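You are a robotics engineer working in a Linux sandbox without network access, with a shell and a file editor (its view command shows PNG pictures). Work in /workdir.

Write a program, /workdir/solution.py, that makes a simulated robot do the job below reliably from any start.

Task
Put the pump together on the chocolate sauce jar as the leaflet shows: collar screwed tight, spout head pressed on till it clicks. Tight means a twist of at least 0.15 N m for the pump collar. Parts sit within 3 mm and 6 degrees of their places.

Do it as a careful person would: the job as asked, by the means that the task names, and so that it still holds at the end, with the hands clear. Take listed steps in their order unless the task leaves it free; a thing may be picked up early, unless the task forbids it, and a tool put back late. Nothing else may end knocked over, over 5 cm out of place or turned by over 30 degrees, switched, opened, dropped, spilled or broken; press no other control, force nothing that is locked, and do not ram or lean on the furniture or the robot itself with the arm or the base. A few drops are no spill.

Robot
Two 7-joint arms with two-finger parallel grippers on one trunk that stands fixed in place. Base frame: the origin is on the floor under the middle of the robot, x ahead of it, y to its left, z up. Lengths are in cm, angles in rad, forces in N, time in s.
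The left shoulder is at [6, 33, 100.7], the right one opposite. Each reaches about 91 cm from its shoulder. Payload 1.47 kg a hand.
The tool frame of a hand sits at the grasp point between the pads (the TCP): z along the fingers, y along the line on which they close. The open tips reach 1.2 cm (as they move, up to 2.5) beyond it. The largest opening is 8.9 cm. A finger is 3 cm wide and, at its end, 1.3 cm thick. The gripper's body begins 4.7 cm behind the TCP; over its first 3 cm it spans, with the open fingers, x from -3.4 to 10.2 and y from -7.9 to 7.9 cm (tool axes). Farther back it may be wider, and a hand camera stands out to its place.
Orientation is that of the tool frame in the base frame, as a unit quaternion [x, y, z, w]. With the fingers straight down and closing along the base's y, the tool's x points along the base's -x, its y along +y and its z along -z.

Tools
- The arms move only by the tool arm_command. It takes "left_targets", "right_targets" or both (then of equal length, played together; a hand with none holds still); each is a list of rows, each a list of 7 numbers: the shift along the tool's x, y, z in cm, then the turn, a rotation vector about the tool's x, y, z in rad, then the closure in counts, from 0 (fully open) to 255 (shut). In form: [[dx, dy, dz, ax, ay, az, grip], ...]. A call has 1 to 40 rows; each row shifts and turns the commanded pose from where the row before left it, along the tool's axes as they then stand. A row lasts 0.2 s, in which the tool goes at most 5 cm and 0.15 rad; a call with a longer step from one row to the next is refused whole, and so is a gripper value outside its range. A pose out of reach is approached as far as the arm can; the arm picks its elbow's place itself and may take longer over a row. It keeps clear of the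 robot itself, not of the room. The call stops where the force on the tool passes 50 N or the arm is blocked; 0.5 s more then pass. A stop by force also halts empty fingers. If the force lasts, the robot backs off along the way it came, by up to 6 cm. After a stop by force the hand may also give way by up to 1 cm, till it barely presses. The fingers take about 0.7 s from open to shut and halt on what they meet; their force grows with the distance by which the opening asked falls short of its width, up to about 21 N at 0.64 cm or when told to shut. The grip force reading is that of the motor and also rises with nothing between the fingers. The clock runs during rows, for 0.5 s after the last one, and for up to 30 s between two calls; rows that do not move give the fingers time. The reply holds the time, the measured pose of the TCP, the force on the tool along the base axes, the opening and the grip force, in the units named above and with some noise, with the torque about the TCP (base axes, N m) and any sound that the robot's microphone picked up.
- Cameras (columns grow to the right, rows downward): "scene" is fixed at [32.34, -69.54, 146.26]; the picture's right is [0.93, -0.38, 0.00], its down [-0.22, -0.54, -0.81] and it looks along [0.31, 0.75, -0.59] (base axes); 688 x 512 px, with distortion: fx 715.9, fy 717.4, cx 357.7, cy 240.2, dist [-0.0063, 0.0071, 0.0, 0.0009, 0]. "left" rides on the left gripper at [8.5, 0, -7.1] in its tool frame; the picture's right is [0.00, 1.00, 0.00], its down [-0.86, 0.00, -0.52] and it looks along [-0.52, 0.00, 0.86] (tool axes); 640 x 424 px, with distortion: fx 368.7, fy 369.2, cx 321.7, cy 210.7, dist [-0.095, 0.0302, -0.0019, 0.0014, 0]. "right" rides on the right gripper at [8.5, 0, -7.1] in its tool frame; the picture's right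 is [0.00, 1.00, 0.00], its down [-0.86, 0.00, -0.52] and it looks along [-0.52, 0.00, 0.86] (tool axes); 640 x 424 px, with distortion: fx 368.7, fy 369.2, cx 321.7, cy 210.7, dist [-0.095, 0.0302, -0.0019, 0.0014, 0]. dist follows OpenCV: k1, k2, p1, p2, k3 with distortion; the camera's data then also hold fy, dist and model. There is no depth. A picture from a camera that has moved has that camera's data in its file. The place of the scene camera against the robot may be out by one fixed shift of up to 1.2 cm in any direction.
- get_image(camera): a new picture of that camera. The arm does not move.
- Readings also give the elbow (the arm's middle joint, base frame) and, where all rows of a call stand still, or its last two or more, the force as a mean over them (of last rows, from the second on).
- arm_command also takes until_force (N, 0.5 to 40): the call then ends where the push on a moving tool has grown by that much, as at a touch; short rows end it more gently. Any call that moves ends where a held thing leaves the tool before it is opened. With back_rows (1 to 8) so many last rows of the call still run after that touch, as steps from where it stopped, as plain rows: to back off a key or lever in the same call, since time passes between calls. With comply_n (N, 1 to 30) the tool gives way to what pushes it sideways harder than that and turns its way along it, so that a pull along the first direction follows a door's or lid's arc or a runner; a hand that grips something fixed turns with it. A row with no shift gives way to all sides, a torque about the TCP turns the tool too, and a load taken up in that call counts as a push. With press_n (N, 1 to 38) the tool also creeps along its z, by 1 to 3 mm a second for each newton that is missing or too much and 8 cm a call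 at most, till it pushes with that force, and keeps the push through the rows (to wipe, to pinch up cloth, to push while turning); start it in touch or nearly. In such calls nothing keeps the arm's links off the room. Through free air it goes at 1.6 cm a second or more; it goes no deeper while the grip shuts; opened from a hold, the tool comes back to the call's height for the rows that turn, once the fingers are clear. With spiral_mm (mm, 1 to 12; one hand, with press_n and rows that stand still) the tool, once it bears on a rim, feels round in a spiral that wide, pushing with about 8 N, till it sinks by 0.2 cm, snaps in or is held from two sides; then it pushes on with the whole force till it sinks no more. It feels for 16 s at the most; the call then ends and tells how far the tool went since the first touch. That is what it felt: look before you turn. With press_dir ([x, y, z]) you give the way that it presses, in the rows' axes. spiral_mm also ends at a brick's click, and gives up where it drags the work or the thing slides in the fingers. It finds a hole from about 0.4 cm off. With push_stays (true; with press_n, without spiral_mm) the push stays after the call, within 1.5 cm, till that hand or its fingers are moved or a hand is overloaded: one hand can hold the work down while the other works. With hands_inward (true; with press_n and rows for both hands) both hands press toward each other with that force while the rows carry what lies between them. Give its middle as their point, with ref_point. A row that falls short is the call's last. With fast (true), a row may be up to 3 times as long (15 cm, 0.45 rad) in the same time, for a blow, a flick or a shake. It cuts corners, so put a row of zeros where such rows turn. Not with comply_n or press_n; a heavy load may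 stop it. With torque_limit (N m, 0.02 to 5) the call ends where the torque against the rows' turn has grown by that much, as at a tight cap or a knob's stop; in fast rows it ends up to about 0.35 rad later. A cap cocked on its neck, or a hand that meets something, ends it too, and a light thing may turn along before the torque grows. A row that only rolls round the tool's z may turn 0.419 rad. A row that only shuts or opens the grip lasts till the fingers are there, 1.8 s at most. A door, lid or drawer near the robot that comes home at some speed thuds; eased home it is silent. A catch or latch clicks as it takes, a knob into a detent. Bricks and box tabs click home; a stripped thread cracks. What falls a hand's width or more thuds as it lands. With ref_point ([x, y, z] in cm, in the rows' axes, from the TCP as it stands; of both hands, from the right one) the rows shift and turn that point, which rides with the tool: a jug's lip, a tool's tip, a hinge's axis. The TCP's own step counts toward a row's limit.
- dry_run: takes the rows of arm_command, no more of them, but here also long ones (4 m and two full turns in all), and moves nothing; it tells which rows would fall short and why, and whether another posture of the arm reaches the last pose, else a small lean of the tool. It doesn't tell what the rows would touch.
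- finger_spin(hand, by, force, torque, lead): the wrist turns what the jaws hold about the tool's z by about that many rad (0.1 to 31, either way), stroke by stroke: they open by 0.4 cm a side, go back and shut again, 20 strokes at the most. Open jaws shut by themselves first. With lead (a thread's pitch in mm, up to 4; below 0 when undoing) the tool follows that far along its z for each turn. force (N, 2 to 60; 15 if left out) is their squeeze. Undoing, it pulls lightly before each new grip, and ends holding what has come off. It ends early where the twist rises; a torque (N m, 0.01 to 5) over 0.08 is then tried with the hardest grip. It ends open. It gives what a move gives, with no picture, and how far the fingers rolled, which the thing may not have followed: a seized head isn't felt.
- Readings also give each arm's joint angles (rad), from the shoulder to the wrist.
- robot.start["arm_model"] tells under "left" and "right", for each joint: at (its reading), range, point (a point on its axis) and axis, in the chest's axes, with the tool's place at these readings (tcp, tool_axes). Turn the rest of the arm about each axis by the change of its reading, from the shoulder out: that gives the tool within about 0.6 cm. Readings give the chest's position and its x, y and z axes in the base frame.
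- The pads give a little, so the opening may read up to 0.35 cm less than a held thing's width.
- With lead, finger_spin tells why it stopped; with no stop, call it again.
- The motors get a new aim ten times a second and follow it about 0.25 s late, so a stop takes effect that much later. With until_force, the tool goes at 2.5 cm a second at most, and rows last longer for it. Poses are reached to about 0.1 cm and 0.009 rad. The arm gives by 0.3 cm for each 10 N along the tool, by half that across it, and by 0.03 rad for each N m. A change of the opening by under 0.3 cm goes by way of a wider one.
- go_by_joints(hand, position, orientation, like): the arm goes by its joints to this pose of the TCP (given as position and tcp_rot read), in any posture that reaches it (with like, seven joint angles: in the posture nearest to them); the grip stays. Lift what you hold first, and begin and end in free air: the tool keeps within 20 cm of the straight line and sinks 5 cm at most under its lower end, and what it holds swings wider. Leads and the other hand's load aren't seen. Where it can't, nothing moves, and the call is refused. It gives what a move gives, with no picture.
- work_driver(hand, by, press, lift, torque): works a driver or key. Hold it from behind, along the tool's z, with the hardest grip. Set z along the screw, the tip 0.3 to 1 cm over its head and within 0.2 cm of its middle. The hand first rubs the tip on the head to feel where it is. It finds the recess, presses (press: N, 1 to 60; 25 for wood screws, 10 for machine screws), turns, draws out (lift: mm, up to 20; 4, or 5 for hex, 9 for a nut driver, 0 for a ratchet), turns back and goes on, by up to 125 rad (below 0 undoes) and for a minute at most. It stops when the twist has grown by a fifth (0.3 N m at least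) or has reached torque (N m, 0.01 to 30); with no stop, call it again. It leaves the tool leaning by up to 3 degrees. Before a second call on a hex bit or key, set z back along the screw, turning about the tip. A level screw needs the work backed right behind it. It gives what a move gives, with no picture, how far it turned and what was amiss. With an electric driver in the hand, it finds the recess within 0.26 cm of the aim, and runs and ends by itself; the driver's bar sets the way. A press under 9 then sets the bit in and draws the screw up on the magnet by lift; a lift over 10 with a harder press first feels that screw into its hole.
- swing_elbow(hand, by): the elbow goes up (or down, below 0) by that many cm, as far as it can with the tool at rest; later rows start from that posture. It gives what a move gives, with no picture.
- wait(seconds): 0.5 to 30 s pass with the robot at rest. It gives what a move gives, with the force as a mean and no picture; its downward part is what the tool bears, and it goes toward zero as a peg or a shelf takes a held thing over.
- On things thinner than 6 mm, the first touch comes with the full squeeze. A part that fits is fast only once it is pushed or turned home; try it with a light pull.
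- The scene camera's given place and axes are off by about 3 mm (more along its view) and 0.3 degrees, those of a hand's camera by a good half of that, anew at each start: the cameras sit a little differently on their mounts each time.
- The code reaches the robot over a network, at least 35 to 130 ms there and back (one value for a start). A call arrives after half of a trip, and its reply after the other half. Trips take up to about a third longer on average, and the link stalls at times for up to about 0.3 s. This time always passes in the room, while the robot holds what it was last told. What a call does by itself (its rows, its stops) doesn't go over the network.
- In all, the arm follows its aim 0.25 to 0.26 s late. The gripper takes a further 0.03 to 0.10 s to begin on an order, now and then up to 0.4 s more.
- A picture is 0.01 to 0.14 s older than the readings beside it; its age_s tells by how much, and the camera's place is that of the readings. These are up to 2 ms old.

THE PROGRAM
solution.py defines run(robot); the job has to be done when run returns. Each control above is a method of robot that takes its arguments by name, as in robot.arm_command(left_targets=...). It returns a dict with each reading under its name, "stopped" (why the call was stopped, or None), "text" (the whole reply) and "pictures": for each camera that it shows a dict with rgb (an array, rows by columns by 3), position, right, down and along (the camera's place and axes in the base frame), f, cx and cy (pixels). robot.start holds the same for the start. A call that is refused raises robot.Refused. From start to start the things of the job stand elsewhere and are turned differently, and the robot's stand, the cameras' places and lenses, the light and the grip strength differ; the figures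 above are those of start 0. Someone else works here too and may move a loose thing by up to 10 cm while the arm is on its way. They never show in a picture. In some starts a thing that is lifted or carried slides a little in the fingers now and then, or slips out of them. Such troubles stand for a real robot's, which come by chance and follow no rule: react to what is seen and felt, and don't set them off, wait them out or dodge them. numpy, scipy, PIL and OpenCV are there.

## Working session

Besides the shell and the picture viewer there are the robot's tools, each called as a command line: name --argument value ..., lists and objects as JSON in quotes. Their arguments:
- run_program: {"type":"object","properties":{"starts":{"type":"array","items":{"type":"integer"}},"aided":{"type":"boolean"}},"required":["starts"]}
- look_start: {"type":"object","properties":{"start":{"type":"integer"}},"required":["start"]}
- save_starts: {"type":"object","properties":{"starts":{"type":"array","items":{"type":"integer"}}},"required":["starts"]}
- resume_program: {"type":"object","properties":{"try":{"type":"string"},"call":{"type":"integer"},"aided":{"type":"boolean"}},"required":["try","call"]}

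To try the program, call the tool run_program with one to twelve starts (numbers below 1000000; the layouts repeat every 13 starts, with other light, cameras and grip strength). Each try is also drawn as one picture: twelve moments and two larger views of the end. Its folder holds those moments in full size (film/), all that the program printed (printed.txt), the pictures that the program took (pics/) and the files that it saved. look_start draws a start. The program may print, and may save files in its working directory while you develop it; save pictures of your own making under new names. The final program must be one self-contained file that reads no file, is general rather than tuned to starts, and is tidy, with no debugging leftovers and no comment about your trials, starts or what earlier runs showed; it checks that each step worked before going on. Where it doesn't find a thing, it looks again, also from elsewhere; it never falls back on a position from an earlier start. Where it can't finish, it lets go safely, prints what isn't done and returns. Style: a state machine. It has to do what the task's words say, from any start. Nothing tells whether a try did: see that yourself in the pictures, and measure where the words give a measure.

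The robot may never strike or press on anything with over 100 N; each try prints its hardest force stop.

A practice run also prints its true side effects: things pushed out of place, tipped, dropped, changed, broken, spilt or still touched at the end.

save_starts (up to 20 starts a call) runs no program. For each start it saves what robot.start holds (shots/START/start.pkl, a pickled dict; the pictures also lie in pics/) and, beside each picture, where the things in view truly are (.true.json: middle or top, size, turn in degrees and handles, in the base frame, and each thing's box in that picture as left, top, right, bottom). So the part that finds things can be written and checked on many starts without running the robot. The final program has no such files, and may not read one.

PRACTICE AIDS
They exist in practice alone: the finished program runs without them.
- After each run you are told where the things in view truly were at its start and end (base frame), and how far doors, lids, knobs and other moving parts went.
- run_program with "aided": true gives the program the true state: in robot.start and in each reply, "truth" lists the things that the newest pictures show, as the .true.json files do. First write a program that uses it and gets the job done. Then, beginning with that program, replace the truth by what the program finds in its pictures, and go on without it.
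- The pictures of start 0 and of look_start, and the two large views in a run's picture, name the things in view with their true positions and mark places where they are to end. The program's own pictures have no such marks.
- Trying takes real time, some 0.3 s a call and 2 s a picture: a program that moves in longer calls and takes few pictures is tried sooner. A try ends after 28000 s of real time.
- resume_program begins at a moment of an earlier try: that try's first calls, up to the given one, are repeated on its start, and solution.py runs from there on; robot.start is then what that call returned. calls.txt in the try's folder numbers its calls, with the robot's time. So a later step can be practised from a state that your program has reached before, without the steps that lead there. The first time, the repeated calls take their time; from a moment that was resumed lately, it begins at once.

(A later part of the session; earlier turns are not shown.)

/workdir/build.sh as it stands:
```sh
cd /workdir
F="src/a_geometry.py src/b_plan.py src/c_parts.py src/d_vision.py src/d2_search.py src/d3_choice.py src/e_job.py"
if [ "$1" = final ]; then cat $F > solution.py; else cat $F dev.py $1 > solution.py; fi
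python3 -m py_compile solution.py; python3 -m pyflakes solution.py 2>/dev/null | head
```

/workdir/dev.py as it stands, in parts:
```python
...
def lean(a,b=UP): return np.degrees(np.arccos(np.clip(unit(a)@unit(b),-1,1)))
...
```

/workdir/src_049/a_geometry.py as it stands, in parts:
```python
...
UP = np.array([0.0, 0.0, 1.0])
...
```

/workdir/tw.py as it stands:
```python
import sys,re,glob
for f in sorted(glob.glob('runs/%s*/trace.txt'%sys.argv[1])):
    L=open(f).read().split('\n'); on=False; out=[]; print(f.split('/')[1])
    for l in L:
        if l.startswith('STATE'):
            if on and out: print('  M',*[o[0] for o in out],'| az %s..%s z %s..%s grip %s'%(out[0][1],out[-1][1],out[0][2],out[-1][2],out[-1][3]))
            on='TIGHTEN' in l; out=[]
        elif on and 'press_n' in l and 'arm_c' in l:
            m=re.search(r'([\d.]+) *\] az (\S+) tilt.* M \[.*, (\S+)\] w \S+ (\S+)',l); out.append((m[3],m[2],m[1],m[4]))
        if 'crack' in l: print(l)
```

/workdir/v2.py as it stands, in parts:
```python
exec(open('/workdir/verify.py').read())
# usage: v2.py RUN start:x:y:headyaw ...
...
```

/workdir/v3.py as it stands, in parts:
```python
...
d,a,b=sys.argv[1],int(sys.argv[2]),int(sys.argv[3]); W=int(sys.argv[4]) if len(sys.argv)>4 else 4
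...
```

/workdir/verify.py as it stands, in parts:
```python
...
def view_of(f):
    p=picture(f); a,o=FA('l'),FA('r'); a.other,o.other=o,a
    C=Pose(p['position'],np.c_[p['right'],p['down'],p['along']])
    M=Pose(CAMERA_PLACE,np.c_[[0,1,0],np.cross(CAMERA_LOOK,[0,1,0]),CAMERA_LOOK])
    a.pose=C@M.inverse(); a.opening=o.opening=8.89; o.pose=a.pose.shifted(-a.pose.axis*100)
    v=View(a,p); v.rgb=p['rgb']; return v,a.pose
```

run_program --starts '[400,401,402,403,404,405,406,407,408,409,410,411]' --aided false

```text
start 400: the program ran to its end; ended at 703 s after 433 calls; force stops 0; side effects: none; picture: runs/049_start400/film.png
truly, at the start (base frame, cm): pump barrel middle [73.6, 21.2, 76.3], turned -123.0 degrees; pump spring middle [60.7, 15.0, 76.8], turned -13.0 degrees; pump plunger middle [62.5, 10.0, 79.0], turned -90.0 degrees; pump collar middle [59.0, -19.0, 76.2], turned 139.0 degrees; spout head middle [69.2, -34.0, 76.3], turned 96.0 degrees; chocolate sauce jar middle [69.5, -4.0, 81.7], turned -90.0 degrees
truly, at the end (base frame, cm): pump plunger middle [69.8, -3.8, 90.9], turned -124.0 degrees; pump collar middle [69.8, -3.8, 88.8], turned 148.0 degrees; spout head middle [67.6, -3.7, 95.4], turned -94.0 degrees

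start 401: the program ran to its end; ended at 842 s after 560 calls; force stops 0; side effects: none; picture: runs/049_start401/film.png
truly, at the start (base frame, cm): pump barrel middle [57.4, -3.8, 76.3], turned -180.0 degrees; pump spring middle [67.2, 25.9, 76.8], turned -35.0 degrees; pump plunger middle [62.5, 10.0, 79.0], turned -90.0 degrees; pump collar middle [73.3, -19.0, 76.2], turned -118.0 degrees; spout head middle [56.2, -21.4, 76.3], turned 51.0 degrees; chocolate sauce jar middle [69.5, -4.0, 81.7], turned -90.0 degrees
truly, at the end (base frame, cm): pump plunger middle [69.6, -3.9, 90.9], turned -131.0 degrees; pump collar middle [69.5, -3.9, 88.8], turned -114.0 degrees; spout head middle [67.3, -3.9, 95.4], turned -90.0 degrees

start 402: the program ran to its end; ended at 840 s after 500 calls; force stops 0; side effects: none; picture: runs/049_start402/film.png
truly, at the start (base frame, cm): pump barrel middle [61.6, 3.3, 76.2], turned -80.0 degrees; pump spring middle [64.5, -4.6, 76.8], turned -178.0 degrees; pump plunger middle [67.5, 10.0, 79.0], turned -90.0 degrees; pump collar middle [71.1, -15.1, 76.2], turned -109.0 degrees; spout head middle [75.0, -25.8, 76.3], turned 105.0 degrees; chocolate sauce jar middle [74.5, -4.0, 81.7], turned -90.0 degrees
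truly, at the end (base frame, cm): pump plunger middle [74.5, -3.9, 90.9], turned -46.0 degrees; pump collar middle [74.5, -3.9, 88.8], turned -136.0 degrees; spout head middle [72.3, -4.0, 95.5], turned -90.0 degrees

start 403: the program ran to its end; ended at 707 s after 441 calls; force stops 0; side effects: none; picture: runs/049_start403/film.png
truly, at the start (base frame, cm): pump barrel middle [67.7, -9.6, 76.3], turned 143.0 degrees; pump spring middle [55.9, 9.7, 76.8], turned -17.0 degrees; pump plunger middle [62.5, 20.0, 79.0], turned -90.0 degrees; pump collar middle [73.6, -24.6, 76.2], turned -16.0 degrees; spout head middle [56.0, 3.3, 76.3], turned -75.0 degrees; chocolate sauce jar middle [69.5, 6.0, 81.7], turned -90.0 degrees
truly, at the end (base frame, cm): pump plunger middle [69.9, 6.0, 90.9], turned -110.0 degrees; pump collar middle [69.8, 6.1, 88.8], turned 3.0 degrees; spout head middle [67.6, 6.1, 95.4], turned -93.0 degrees

start 404: the program ran to its end; ended at 662 s after 436 calls; force stops 0; side effects: none; picture: runs/049_start404/film.png
truly, at the start (base frame, cm): pump barrel middle [69.2, 30.6, 76.3], turned -115.0 degrees; pump spring middle [68.4, 19.3, 76.8], turned -32.0 degrees; pump plunger middle [67.5, 15.0, 79.0], turned -90.0 degrees; pump collar middle [61.6, 12.2, 76.2], turned -50.0 degrees; spout head middle [65.7, -25.6, 76.3], turned -11.0 degrees
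truly, at the end (base frame, cm): pump plunger middle [74.5, 1.1, 90.9], turned -119.0 degrees; pump collar middle [74.5, 1.2, 88.8], turned -86.0 degrees; spout head middle [72.3, 1.2, 95.4], turned -93.0 degrees

start 405: the program ran to its end; ended at 738 s after 467 calls; force stops 0; side effects: none; picture: runs/049_start405/film.png
truly, at the start (base frame, cm): pump barrel middle [62.0, 26.6, 76.3], turned -122.0 degrees; pump spring middle [61.0, 19.5, 76.8], turned 99.0 degrees; pump plunger middle [67.5, 20.0, 79.0], turned -90.0 degrees; pump collar middle [71.9, -19.2, 76.2], turned -12.0 degrees; spout head middle [62.1, 5.5, 76.3], turned 110.0 degrees; chocolate sauce jar middle [74.5, 6.0, 81.7], turned -90.0 degrees
truly, at the end (base frame, cm): pump plunger middle [74.5, 6.1, 90.9], turned -170.0 degrees; pump collar middle [74.5, 6.1, 88.8], turned 7.0 degrees; spout head middle [72.2, 6.2, 95.4], turned -91.0 degrees

start 406: the program ran to its end; ended at 680 s after 443 calls; force stops 0; side effects: none; picture: runs/049_start406/film.png
truly, at the start (base frame, cm): pump barrel middle [67.8, 27.6, 76.3], turned 44.0 degrees; pump spring middle [55.1, 10.4, 76.8], turned 111.0 degrees; pump plunger middle [62.5, 15.0, 79.0], turned -90.0 degrees; pump collar middle [56.9, -2.2, 76.2], turned 125.0 degrees; spout head middle [63.0, -25.1, 76.3], turned -132.0 degrees
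truly, at the end (base frame, cm): pump plunger middle [69.7, 1.1, 90.9], turned -117.0 degrees; pump collar middle [69.7, 1.1, 88.8], turned 144.0 degrees; spout head middle [67.5, 1.1, 95.5], turned -91.0 degrees

start 407: the program ran to its end; ended at 684 s after 470 calls; force stops 0; side effects: none; picture: runs/049_start407/film.png
truly, at the start (base frame, cm): pump barrel middle [57.0, -4.8, 76.3], turned -168.0 degrees; pump spring middle [74.1, 10.5, 76.8], turned 99.0 degrees; pump plunger middle [62.5, 15.0, 79.0], turned -90.0 degrees; pump collar middle [68.7, -18.8, 76.2], turned 135.0 degrees; spout head middle [71.7, -30.8, 76.3], turned -92.0 degrees
truly, at the end (base frame, cm): pump plunger middle [69.8, 1.0, 90.9], turned -119.0 degrees; pump collar middle [69.8, 1.0, 88.8], turned 152.0 degrees; spout head middle [67.6, 1.1, 95.5], turned -92.0 degrees

start 408: the program ran to its end; ended at 706 s after 471 calls; force stops 0; side effects: none; picture: runs/049_start408/film.png
truly, at the start (base frame, cm): pump barrel middle [57.0, -8.5, 76.2], turned -75.0 degrees; pump spring middle [59.0, 26.9, 76.8], turned -86.0 degrees; pump plunger middle [62.5, 10.0, 79.0], turned -90.0 degrees; pump collar middle [66.7, -25.4, 76.2], turned -136.0 degrees; spout head middle [55.8, -23.2, 76.3], turned -177.0 degrees; chocolate sauce jar middle [69.5, -4.0, 81.7], turned -90.0 degrees
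truly, at the end (base frame, cm): pump plunger middle [69.5, -3.8, 90.9], turned -121.0 degrees; pump collar middle [69.5, -3.8, 88.8], turned -154.0 degrees; spout head middle [67.3, -3.7, 95.5], turned -93.0 degrees

start 409: the program ran to its end; ended at 690 s after 431 calls; force stops 0; side effects: none; picture: runs/049_start409/film.png
truly, at the start (base frame, cm): pump barrel middle [63.3, 46.8, 76.3], turned -58.0 degrees; pump spring middle [74.8, 36.9, 76.8], turned -3.0 degrees; pump plunger middle [62.5, 30.0, 79.0], turned -90.0 degrees; pump collar middle [77.8, 1.4, 76.2], turned 52.0 degrees; spout head middle [69.8, -7.9, 76.3], turned 90.0 degrees; chocolate sauce jar middle [69.5, 16.0, 81.7], turned -90.0 degrees
truly, at the end (base frame, cm): pump plunger middle [69.5, 15.8, 90.9], turned -49.0 degrees; pump collar middle [69.5, 15.9, 88.8], turned 16.0 degrees; spout head middle [67.3, 16.0, 95.4], turned -95.0 degrees

start 410: the program ran to its end; ended at 733 s after 465 calls; force stops 0; side effects: none; picture: runs/049_start410/film.png
truly, at the start (base frame, cm): pump barrel middle [68.3, 34.4, 76.3], turned 148.0 degrees; pump spring middle [58.2, 18.8, 76.8], turned 135.0 degrees; pump plunger middle [62.5, 25.0, 79.0], turned -90.0 degrees; pump collar middle [81.3, -7.3, 76.2], turned -165.0 degrees; spout head middle [56.0, 8.8, 76.3], turned -92.0 degrees; chocolate sauce jar middle [69.5, 11.0, 81.7], turned -90.0 degrees
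truly, at the end (base frame, cm): pump plunger middle [69.4, 11.1, 90.9], turned -118.0 degrees; pump collar middle [69.5, 11.1, 88.8], turned -144.0 degrees; spout head middle [67.2, 11.3, 95.4], turned -93.0 degrees

start 411: the program ran to its end; ended at 776 s after 481 calls; force stops 0; side effects: none; picture: runs/049_start411/film.png
truly, at the start (base frame, cm): pump barrel middle [63.7, -1.2, 76.3], turned -151.0 degrees; pump spring middle [61.6, 15.1, 76.8], turned 160.0 degrees; pump plunger middle [67.5, 15.0, 79.0], turned -90.0 degrees; pump collar middle [73.0, -9.8, 76.2], turned 88.0 degrees; spout head middle [63.7, -12.3, 76.3], turned 102.0 degrees; chocolate sauce jar middle [74.5, 1.0, 81.7], turned -90.0 degrees
truly, at the end (base frame, cm): pump plunger middle [74.9, 1.0, 90.9], turned -161.0 degrees; pump collar middle [74.9, 1.0, 88.8], turned 42.0 degrees; spout head middle [72.7, 1.0, 95.4], turned -92.0 degrees
```

```bash
cd /workdir && python3 v2.py 049 400:69.8:-3.8:-94 401:69.5:-3.9:-90 402:74.5:-3.9:-90 403:69.8:6.1:-93 404:74.5:1.2:-93 405:74.5:6.1:-91 406:69.7:1.1:-91 407:69.8:1.0:-92 408:69.5:-3.8:-93 409:69.5:15.9:-95 410:69.5:11.1:-93 411:74.9:1.0:-92; cat runs/049_start*/printed.txt | head; cat verify.py | head -40; cat v3.py
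```

```text
400 SS..c..cp.x.cp.x..p.x.cp.x.cppppppcp.x.c. label -4.0 spout -4 diff -0.0
401 SS..c..cpcSSSSp.x.cpSSp.x..p.x.cp.x.cppppppcp.x.c... label -0.7 spout 0 diff 0.7
402 SS..c..cp.x..x..x.cp.x..p.x.cp.x.cppppppcp.x.c.. label -1.0 spout 0 diff 1.0
403 SSSS..c..cp.x.cp.x..p.x.cp.x.cppppppcp.x.c.. label -2.7 spout -3 diff -0.3
404 SS..c..cp.x.cp.x..p.x.cp.x.cppppppcp.x.c. label -3.4 spout -3 diff 0.4
405 SS..c..cpcxccp.x..p.x.cp.x.cppppppcpSSp.x.c.. label -1.0 spout -1 diff 0.0
406 SS..c..cp.x.cp.x..p.x.cp.x.cppppppcp.x.c.. label -1.0 spout -1 diff 0.0
407 SS..c..cp.x.cp.x..p.x.cp.x.cppppppcp.x.c. label -2.2 spout -2 diff 0.2
408 SS..c..cp.x.cp.x..p.x.cp.x.cppppppcp.x.c.. label -3.1 spout -3 diff 0.1
409 SS..c..cp.x.cp.x..p.x.cpp.x.cppppppcp.x.c.. label -3.6 spout -5 diff -1.4
410 SSSS..c..cp.x.cp.x..p.x.cpp.x.cppppppcp.x.c.. label -3.4 spout -3 diff 0.4
411 SS..c..cpcxccp.x..p.x.cp.x.cppppppcp.x.c.. label -2.5 spout -2 diff 0.5
exec(open('/workdir/vt.py').read())
import json
from PIL import Image
def picture(f):
    j=json.load(open(f)); j['rgb']=np.array(Image.open(f[:-4]+'png').convert('RGB')); return j
def view_of(f):
    p=picture(f); a,o=FA('l'),FA('r'); a.other,o.other=o,a
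    C=Pose(p['position'],np.c_[p['right'],p['down'],p['along']])
    M=Pose(CAMERA_PLACE,np.c_[[0,1,0],np.cross(CAMERA_LOOK,[0,1,0]),CAMERA_LOOK])
    a.pose=C@M.inverse(); a.opening=o.opening=8.89; o.pose=a.pose.shifted(-a.pose.axis*100)
    v=View(a,p); v.rgb=p['rgb']; return v,a.pose
import sys,glob,cv2,numpy as np
d,a,b=sys.argv[1],int(sys.argv[2]),int(sys.argv[3]); W=int(sys.argv[4]) if len(sys.argv)>4 else 4
F=sorted(f for f in glob.glob(f'/workdir/runs/{d}/pics/*.png') if 'scene' not in f and '/000_' not in f)[a:b]
R=[]
for f in F:
    im=cv2.resize(cv2.imread(f),(352,233),interpolation=cv2.INTER_AREA); cv2.putText(im,f.split('/')[-1][:-4],(4,16),0,.5,(0,255,255),1); R.append(im)
while len(R)%W: R.append(R[0]*0)
cv2.imwrite('/workdir/v/a.png',np.vstack([np.hstack(R[k:k+W]) for k in range(0,len(R),W)]))
```

View /workdir/v/a.png

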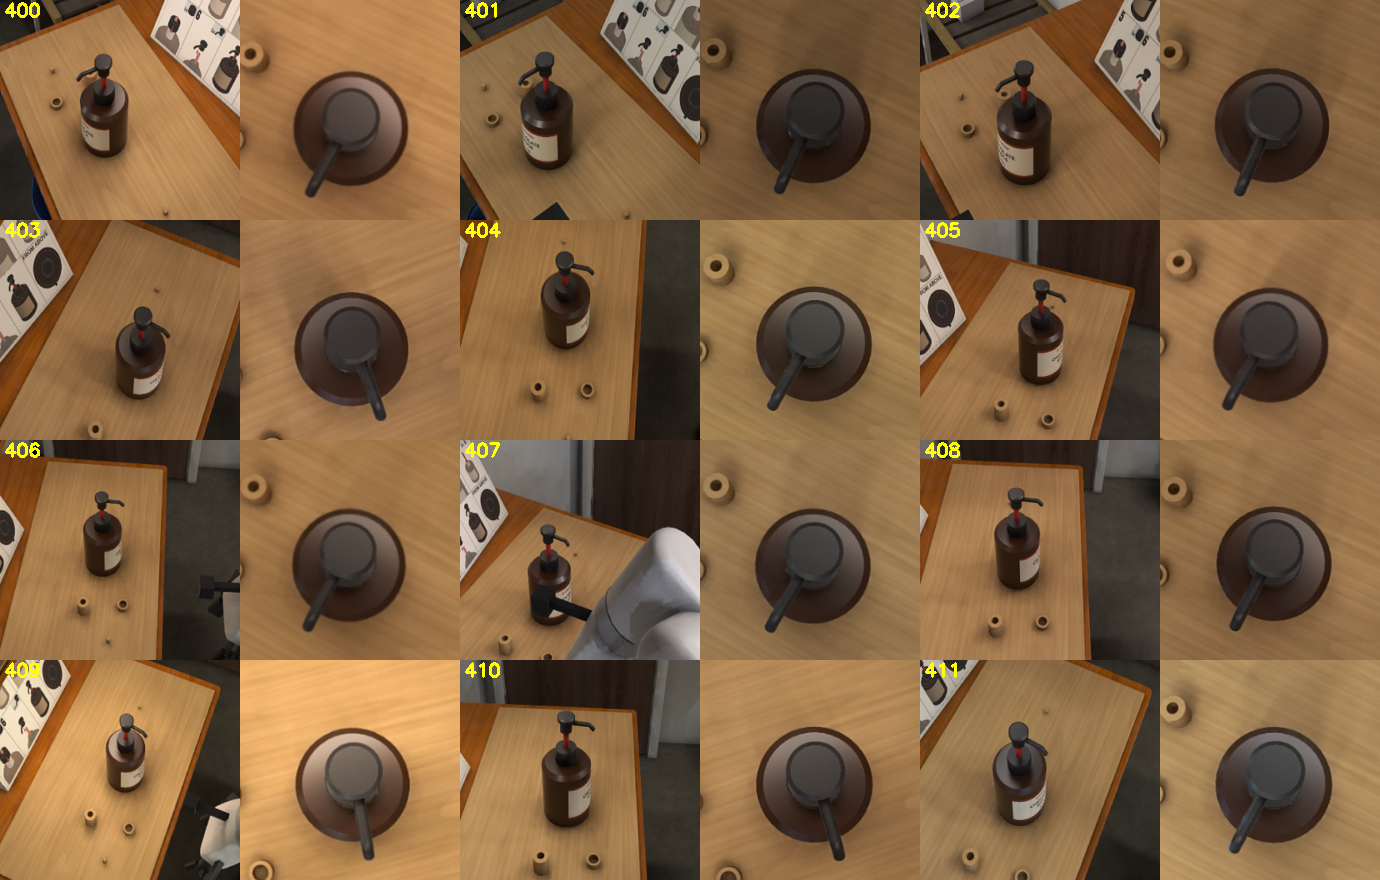

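```bash
cd /workdir && python3 v3.py 049_start401 8 24 && cp v/a.png v/b.png && python3 v3.py 049_start402 8 20 && cp v/a.png v/c.png; grep -iE "thud|left the|slid|drop|fell" runs/049_start*/calls.txt | head; head -5 runs/049_start401/calls.txt | cut -c1-200
cat > t20.py <<'E'
exec(open('/workdir/verify.py').read())
R=[]
for s in range(400,412):
    F=sorted(f for f in glob.glob(f'/workdir/runs/049_start{s}/pics/*.json') if 'scene' not in f and 'true' not in f and '/000_' not in f)
    for f in F:
        v,T=view_of(f)
        if abs(lean(T.axis,-UP)-41)<0.6 and T.p[2]<103.5 and T.p[2]>94:
            im=cv2.resize(v.rgb[130:270,250:390,::-1],(230,230),interpolation=cv2.INTER_CUBIC); cv2.putText(im,str(s),(4,16),0,.6,(0,255,255),2); R.append(im)
while len(R)%6: R.append(R[0]*0)
cv2.imwrite('v/d.png',np.vstack([np.hstack(R[k:k+6]) for k in range(0,len(R),6)])); print(len(R))
E
python3 t20.py
```

```text
1 1.4 s go_by_joints
2 2.6 s go_by_joints
3 3.8 s go_by_joints
4 5.0 s go_by_joints
5 6.2 s go_by_joints
12
```

View /workdir/v/b.png

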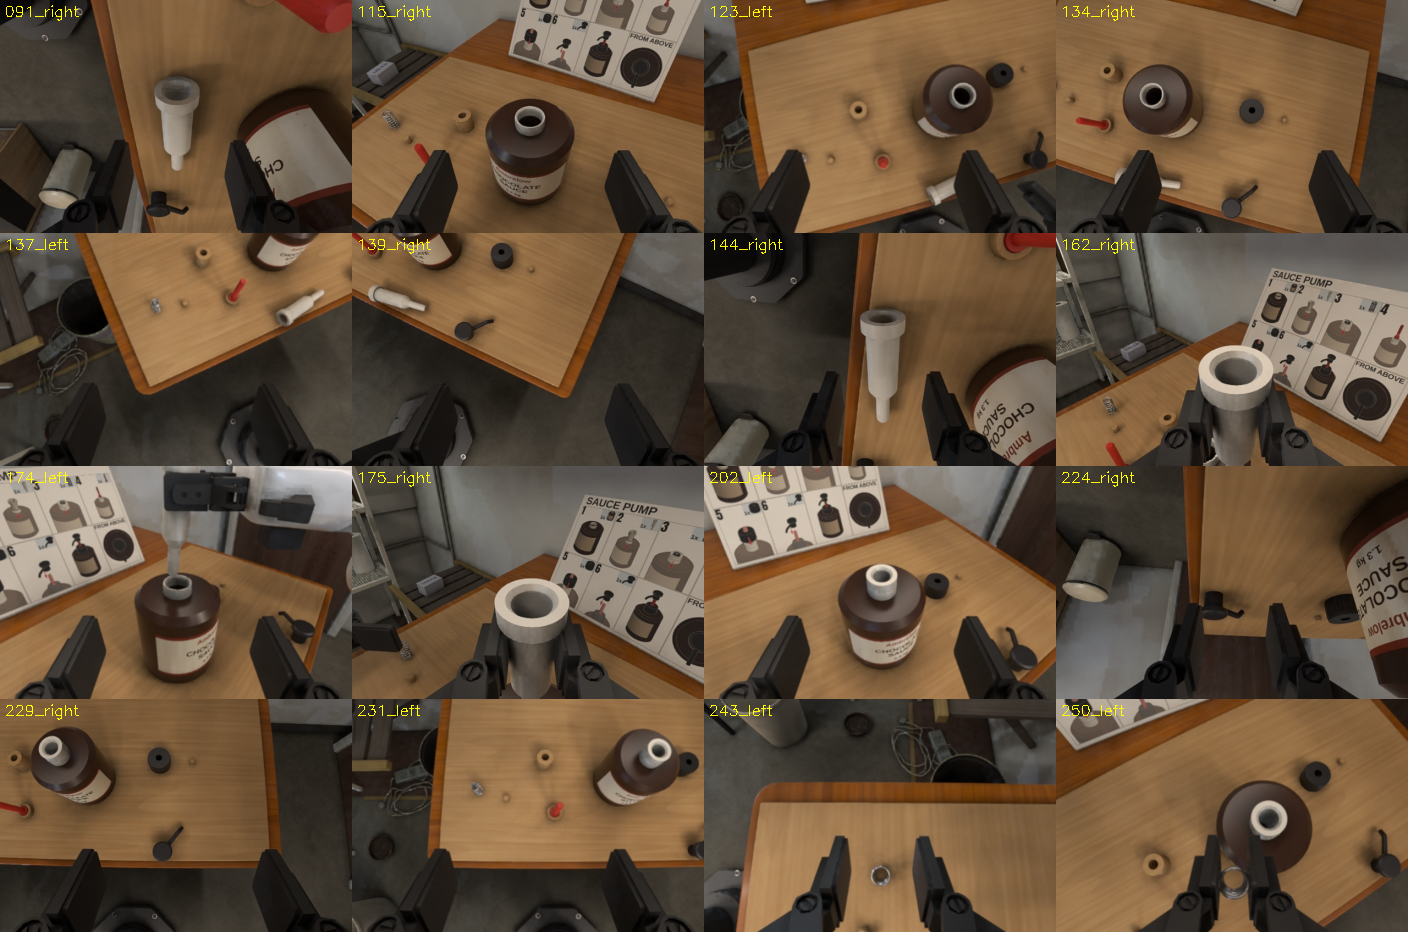

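View /workdir/v/c.png

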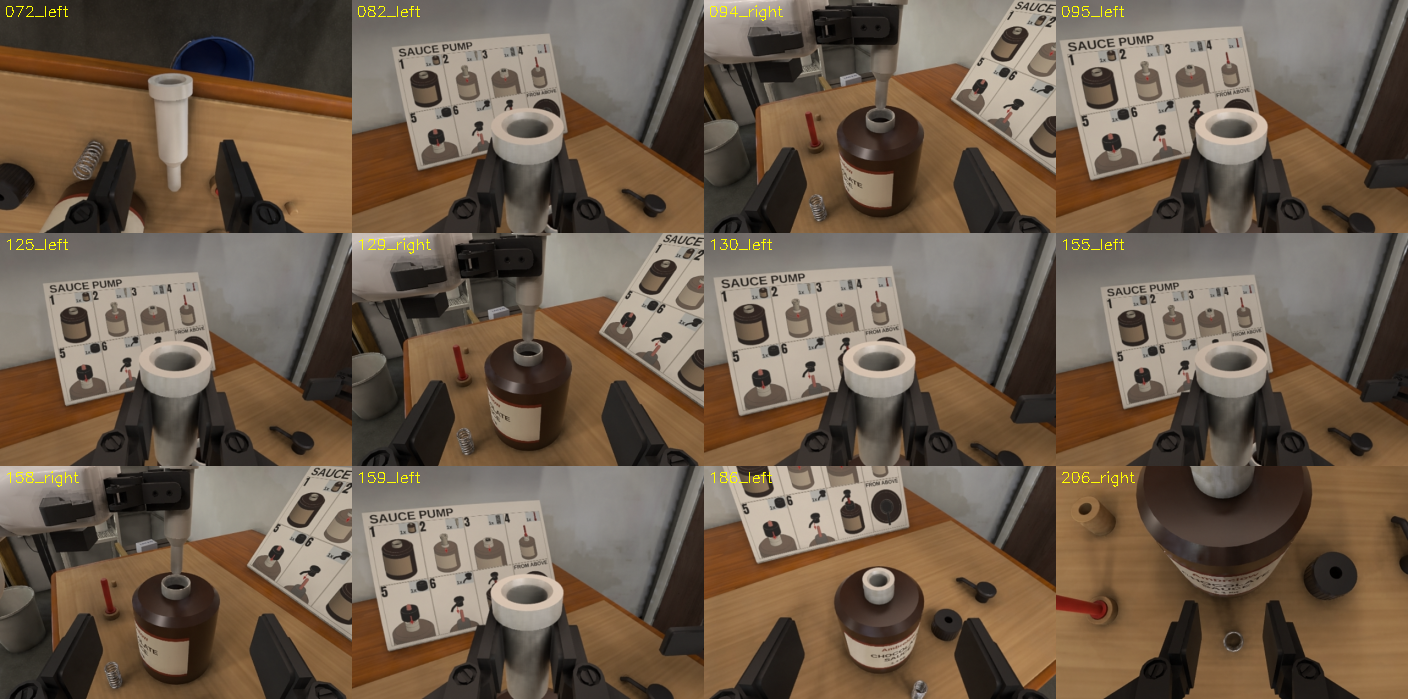

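View /workdir/v/d.png

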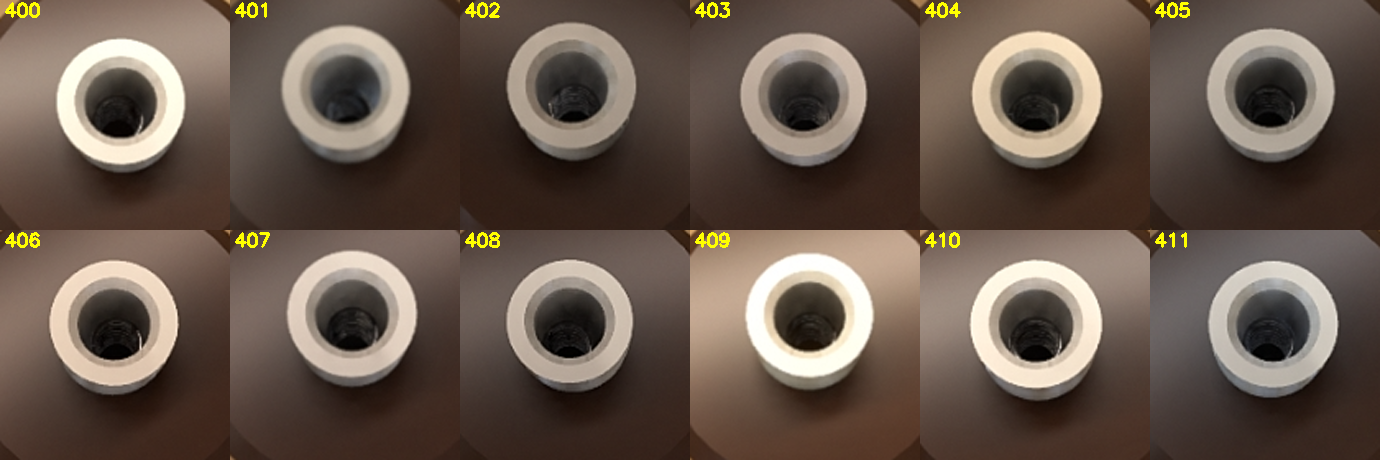

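```bash
cd /workdir && bash build.sh && wc -l solution.py
```

```text
1935 solution.py
```

run_program --starts '[402,405,401]' --aided true

```text
start 402: the program ran to its end; ended at 718 s after 435 calls; force stops 0; side effects: none; picture: runs/050_start402/film.png
truly, at the start (base frame, cm): pump barrel middle [61.6, 3.3, 76.2], turned -80.0 degrees; pump spring middle [64.5, -4.6, 76.8], turned -178.0 degrees; pump plunger middle [67.5, 10.0, 79.0], turned -90.0 degrees; pump collar middle [71.1, -15.1, 76.2], turned -109.0 degrees; spout head middle [75.0, -25.8, 76.3], turned 105.0 degrees; chocolate sauce jar middle [74.5, -4.0, 81.7], turned -90.0 degrees
truly, at the end (base frame, cm): pump plunger middle [74.6, -3.9, 90.9], turned -44.0 degrees; pump collar middle [74.6, -4.0, 88.8], turned -135.0 degrees; spout head middle [72.4, -4.0, 95.6], turned -90.0 degrees
sur cal PICK0 . PICK1 . PICK2 . PICK3 . scr tig che PICK4 . aim aim

start 405: the program ran to its end; ended at 673 s after 437 calls; force stops 0; side effects: none; picture: runs/050_start405/film.png
truly, at the start (base frame, cm): pump barrel middle [62.0, 26.6, 76.3], turned -122.0 degrees; pump spring middle [61.0, 19.5, 76.8], turned 99.0 degrees; pump plunger middle [67.5, 20.0, 79.0], turned -90.0 degrees; pump collar middle [71.9, -19.2, 76.2], turned -12.0 degrees; spout head middle [62.1, 5.5, 76.3], turned 110.0 degrees; chocolate sauce jar middle [74.5, 6.0, 81.7], turned -90.0 degrees
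truly, at the end (base frame, cm): pump plunger middle [74.3, 6.0, 90.9], turned -172.0 degrees; pump collar middle [74.2, 6.0, 88.8], turned 8.0 degrees; spout head middle [72.0, 5.9, 95.5], turned -89.0 degrees
sur cal PICK0 . PICK1 . PICK2 . PICK3 . scr tig che PICK4 . aim aim

start 401: the program ran to its end; ended at 891 s after 590 calls; force stops 0; side effects: none; picture: runs/050_start401/film.png
truly, at the start (base frame, cm): pump barrel middle [57.4, -3.8, 76.3], turned -180.0 degrees; pump spring middle [67.2, 25.9, 76.8], turned -35.0 degrees; pump plunger middle [62.5, 10.0, 79.0], turned -90.0 degrees; pump collar middle [73.3, -19.0, 76.2], turned -118.0 degrees; spout head middle [56.2, -21.4, 76.3], turned 51.0 degrees; chocolate sauce jar middle [69.5, -4.0, 81.7], turned -90.0 degrees
truly, at the end (base frame, cm): pump plunger middle [69.5, -3.9, 90.9], turned -126.0 degrees; pump collar middle [69.4, -3.9, 88.8], turned -113.0 degrees; spout head middle [67.3, -3.9, 95.5], turned -90.0 degrees
sur cal PICK0 bac che sur PICK0 bac che sur PICK0 . PICK1 . PICK2 . PICK3 . scr tig che PICK4 sur PICK4 . aim aim
```

```bash
cd /workdir && cp sol_049.py solution.py && awk '/STATE ALIGN barrel/{f=1} /STATE PICK spring/{f=0} f' runs/050_start402/trace.txt | cut -c1-210 | head -90
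```

```text
STATE ALIGN barrel call 65
  #66 pic 9 left align INHAND ('barrel', array([-3.45,  0.03,  1.39]), 3)
  > see_jar False [74.51 -3.99 74.83] ERR [0.01 0.01 0.08] tilt 0/0 yaw -180/-180 cpu 0.2
  #67 t=110.5 arm_c l 10 {'until_force': 5} [73.58 -3.3  99.62] az -28.2 tilt 89.9 F [-0.5, 0.7, 0.0] M [-0.02, 0.0, 0.0] w 2.74 27.5
  #68 t=111.8 go_by r 0  [ 45.65 -38.32 105.13] az 5.4 tilt 36.1 F [-0.3, -0.1, -0.3] M [-0.02, 0.0, -0.05] w 8.89 0.0 q [-2.16  1.26  2.25  2.54 -1.03  1.05  0.51]
  #69 t=112.9 go_by r 0  [ 49.37 -34.59 103.21] az 11.7 tilt 45.9 F [-0.6, 1.0, 0.6] M [-0.03, 0.0, -0.04] w 8.89 0.0 q [-2.06  1.29  2.05  2.59 -1.22  0.79  0.56]
  #70 t=114.1 go_by r 0  [ 53.11 -31.03 101.39] az 19.9 tilt 58.0 F [0.4, -0.4, 0.0] M [-0.03, 0.01, 0.04] w 8.89 0.1 q [-1.91  1.32  1.79  2.57 -1.48  0.48  0.63]
  #71 t=115.3 go_by r 0  [ 56.74 -27.38  99.48] az 32.4 tilt 72.1 F [-0.2, 0.2, -0.1] M [-0.02, -0.01, -0.06] w 8.89 0.1 q [-1.68  1.37  1.5   2.43 -1.77  0.12  0.69]
  #72 t=117.3 go_by r 0  [ 60.37 -23.79  97.52] az 46.4 tilt 84.7 F [-0.4, 0.9, 0.0] M [-0.01, 0.0, -0.03] w 8.89 0.1 q [-1.38  1.39  1.27  2.16 -1.9  -0.27  0.63]
  #73 t=118.7 go_by r 0  [ 64.08 -20.12  95.6 ] az 56.3 tilt 89.9 F [0.5, 0.0, -0.1] M [0.03, -0.01, 0.03] w 8.89 0.1 q [-1.06  1.4   1.15  1.78 -2.14 -0.54  0.75]
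  #74 t=119.9 go_by r 0  [ 67.8  -16.49  93.65] az 61.8 tilt 88.0 F [-0.1, -0.6, -0.7] M [-0.01, 0.01, -0.01] w 8.89 0.1 q [-0.78  1.39  1.04  1.42 -2.25 -0.69  0.82]
  #75 t=120.9 arm_c r 1  [ 67.78 -16.49  93.67] az 61.7 tilt 88.0 F [0.1, -0.2, 0.5] M [-0.01, 0.01, -0.01] w 8.89 0.0
  #76 pic 10 right align INHAND ('barrel', array([-3.51, -0.01,  1.3 ]), 3)
  > see_jar True [74.55 -3.92 74.83] ERR [0.05 0.08 0.08] tilt 0/0 yaw -180/-180 cpu 0.2
  #77 pic 11 left align INHAND ('barrel', array([-3.51, -0.01,  1.3 ]), 3)
  > see_in_hand change [-0.08  0.04 -0.01] ERR [-0.08  0.03  0.04] tilt 2/3 yaw -28/-14 cpu 0.2
STATE INSERT barrel call 77
  #78 t=123.0 arm_c l 2  [73.44 -3.31 99.17] az -28.2 tilt 91.7 F [-0.9, -0.1, -0.2] M [0.04, 0.02, 0.02] w 2.74 27.9
  #79 t=124.0 arm_c l 2  [73.43 -3.29 98.89] az -28.2 tilt 91.3 F [0.3, -0.3, -0.7] M [0.0, 0.01, 0.02] w 2.74 28.2
  #80 t=125.1 arm_c l 2  [73.37 -3.3  98.95] az -28.7 tilt 91.8 F [-0.3, 0.3, -0.3] M [0.01, -0.01, 0.02] w 2.74 28.0
  #81 t=131.5 arm_c l 28 {'until_force': 4} [73.31 -3.25 90.66] az -28.7 tilt 91.7 F [-1.9, -3.2, -1.5] M [-0.12, 0.07, -0.05] w 2.74 28.0 stopped in row 28 (left hand): the force on the tool changed by as much
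  > lower True 6.25 (14.6, np.float64(7.0000000000000275), np.float64(6.200000000000028)) cpu 0.0
  #82 t=132.6 arm_c l 1  [73.35 -3.11 90.81] az -28.5 tilt 91.6 F [-0.3, -0.6, 0.3] M [-0.02, 0.01, 0.01] w 4.77 0.0
  #83 t=133.8 arm_c l 3  [69.44 -0.96 91.05] az -28.6 tilt 91.6 F [-0.2, -0.2, -0.1] M [-0.01, -0.02, -0.03] w 4.77 0.0
STATE CHECK barrel call 83
  #84 t=135.9 go_by r 0  [ 64.11 -19.97  95.52] az 56.0 tilt 89.4 F [0.5, 0.2, 0.2] M [-0.02, 0.02, 0.02] w 8.89 0.1 q [-1.04  1.36  1.11  1.8  -2.05 -0.56  0.68]
  #85 t=137.3 go_by r 0  [ 60.39 -23.69  97.49] az 46.1 tilt 83.7 F [0.1, 0.2, -0.8] M [0.02, 0.0, 0.0] w 8.89 0.1 q [-1.37  1.37  1.27  2.16 -1.9  -0.26  0.64]
  #86 t=138.5 go_by r 0  [ 56.78 -27.42  99.32] az 32.8 tilt 71.5 F [-0.3, -0.1, -0.8] M [-0.03, -0.01, 0.02] w 8.89 0.0 q [-1.68  1.32  1.49  2.42 -1.7   0.08  0.64]
  #87 t=139.7 go_by r 0  [ 53.01 -31.03 101.16] az 20.6 tilt 57.9 F [0.6, -0.6, 0.9] M [-0.01, -0.02, 0.03] w 8.89 0.0 q [-1.93  1.27  1.78  2.57 -1.42  0.42  0.59]
  #88 t=140.9 go_by r 0  [ 49.41 -34.66 103.04] az 12.3 tilt 46.1 F [1.1, -0.8, -0.3] M [0.03, -0.02, 0.03] w 8.89 0.1 q [-2.07  1.28  2.04  2.59 -1.2   0.76  0.54]
  #89 t=142.1 go_by r 0  [ 45.72 -38.26 104.99] az 5.9 tilt 36.7 F [-0.7, 0.0, 0.4] M [0.01, -0.02, 0.0] w 8.89 0.1 q [-2.17  1.26  2.24  2.55 -1.02  1.03  0.5 ]
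  #90 t=143.1 go_by r 0  [ 41.97 -41.97 106.85] az 0.1 tilt 30.4 F [-1.2, -0.7, 0.2] M [0.0, 0.0, -0.02] w 8.89 0.1 q [-2.31  1.2   2.4   2.52 -0.91  1.2   0.45]
  #91 t=143.9 arm_c r 1  [ 42.   -41.94 106.82] az 0.2 tilt 30.3 F [-0.3, -0.1, -0.6] M [0.02, 0.01, 0.0] w 8.89 0.0
  #92 t=145.5 arm_c l 4  [64.15  1.6  96.07] az -28.4 tilt 75.0 F [0.0, -0.1, -0.9] M [0.01, -0.01, -0.02] w 4.78 0.0
  #93 t=146.7 arm_c l 1  [64.18  1.6  96.11] az -28.3 tilt 75.0 F [0.1, -0.8, 0.5] M [0.02, -0.02, 0.04] w 8.89 0.0
  #94 pic 12 left check
  > see_jar True [74.5  -4.02 74.83] ERR [ 0.   -0.02  0.08] tilt 0/0 yaw -180/-180 cpu 0.1
  > see_on_pump barrel proud 0.05 ERR [ 0.03 -0.08  0.02] tilt 0/0 yaw 0/-10 cpu 0.2
```

```bash
cd /workdir && cmp solution.py sol_049.py && echo "clean build in place"; python3 -m py_compile solution.py && wc -l solution.py; grep -niE "trial|start [0-9]|earlier run|debug|todo|pickle|open\(|truth|sleep" solution.py; sed -n 1,30p solution.py; python3 tw.py 050 2>&1 | cut -c1-200 | tail -8; wc -c runs/049_start*/printed.txt | tail -1
```

```text
clean build in place
1835 solution.py
"""Put the pump together on the chocolate sauce jar.

The parts go on in the leaflet's order: barrel, spring, plunger, collar, spout head. The hand
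cameras find each thing by fitting its shape to the edges in their pictures. A state machine
(Job) takes each part, lines it up over the jar, sets it in by feel and looks whether it sits;
it screws the collar tight, presses the head on and turns the spout to the middle of the label.
A part that has moved, slid or fallen is looked for and taken anew.
"""

import enum
import itertools
from collections import Counter
from contextlib import suppress
from dataclasses import dataclass, field, replace
from functools import partial

import cv2
import numpy as np
from scipy.optimize import least_squares
from scipy.spatial.transform import Rotation

# ---------------------------------------------------------------------------
# Geometry. Lengths are in cm, in the robot's base frame unless stated.
# ---------------------------------------------------------------------------

UP = np.array([0.0, 0.0, 1.0])
HANDS = ("left", "right")


def unit(v):
050_start401
  M 0.07 0.09 0.02 0.09 0.12 0.32 0.25 0.23 0.31 0.33 0.27 | az 32.7..22.5 z 90.53..90.4 grip 25.6
050_start402
  M -0.09 0.14 0.12 0.21 0.3 0.3 0.31 0.33 0.17 | az 39.4..31.6 z 90.56..90.47 grip 26.7
050_start405
  M -0.11 0.09 0.1 0.16 0.16 0.17 0.22 0.26 0.27 0.27 0.36 0.25 | az 34.0..22.5 z 90.54..90.34 grip 24.9
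0 total
```

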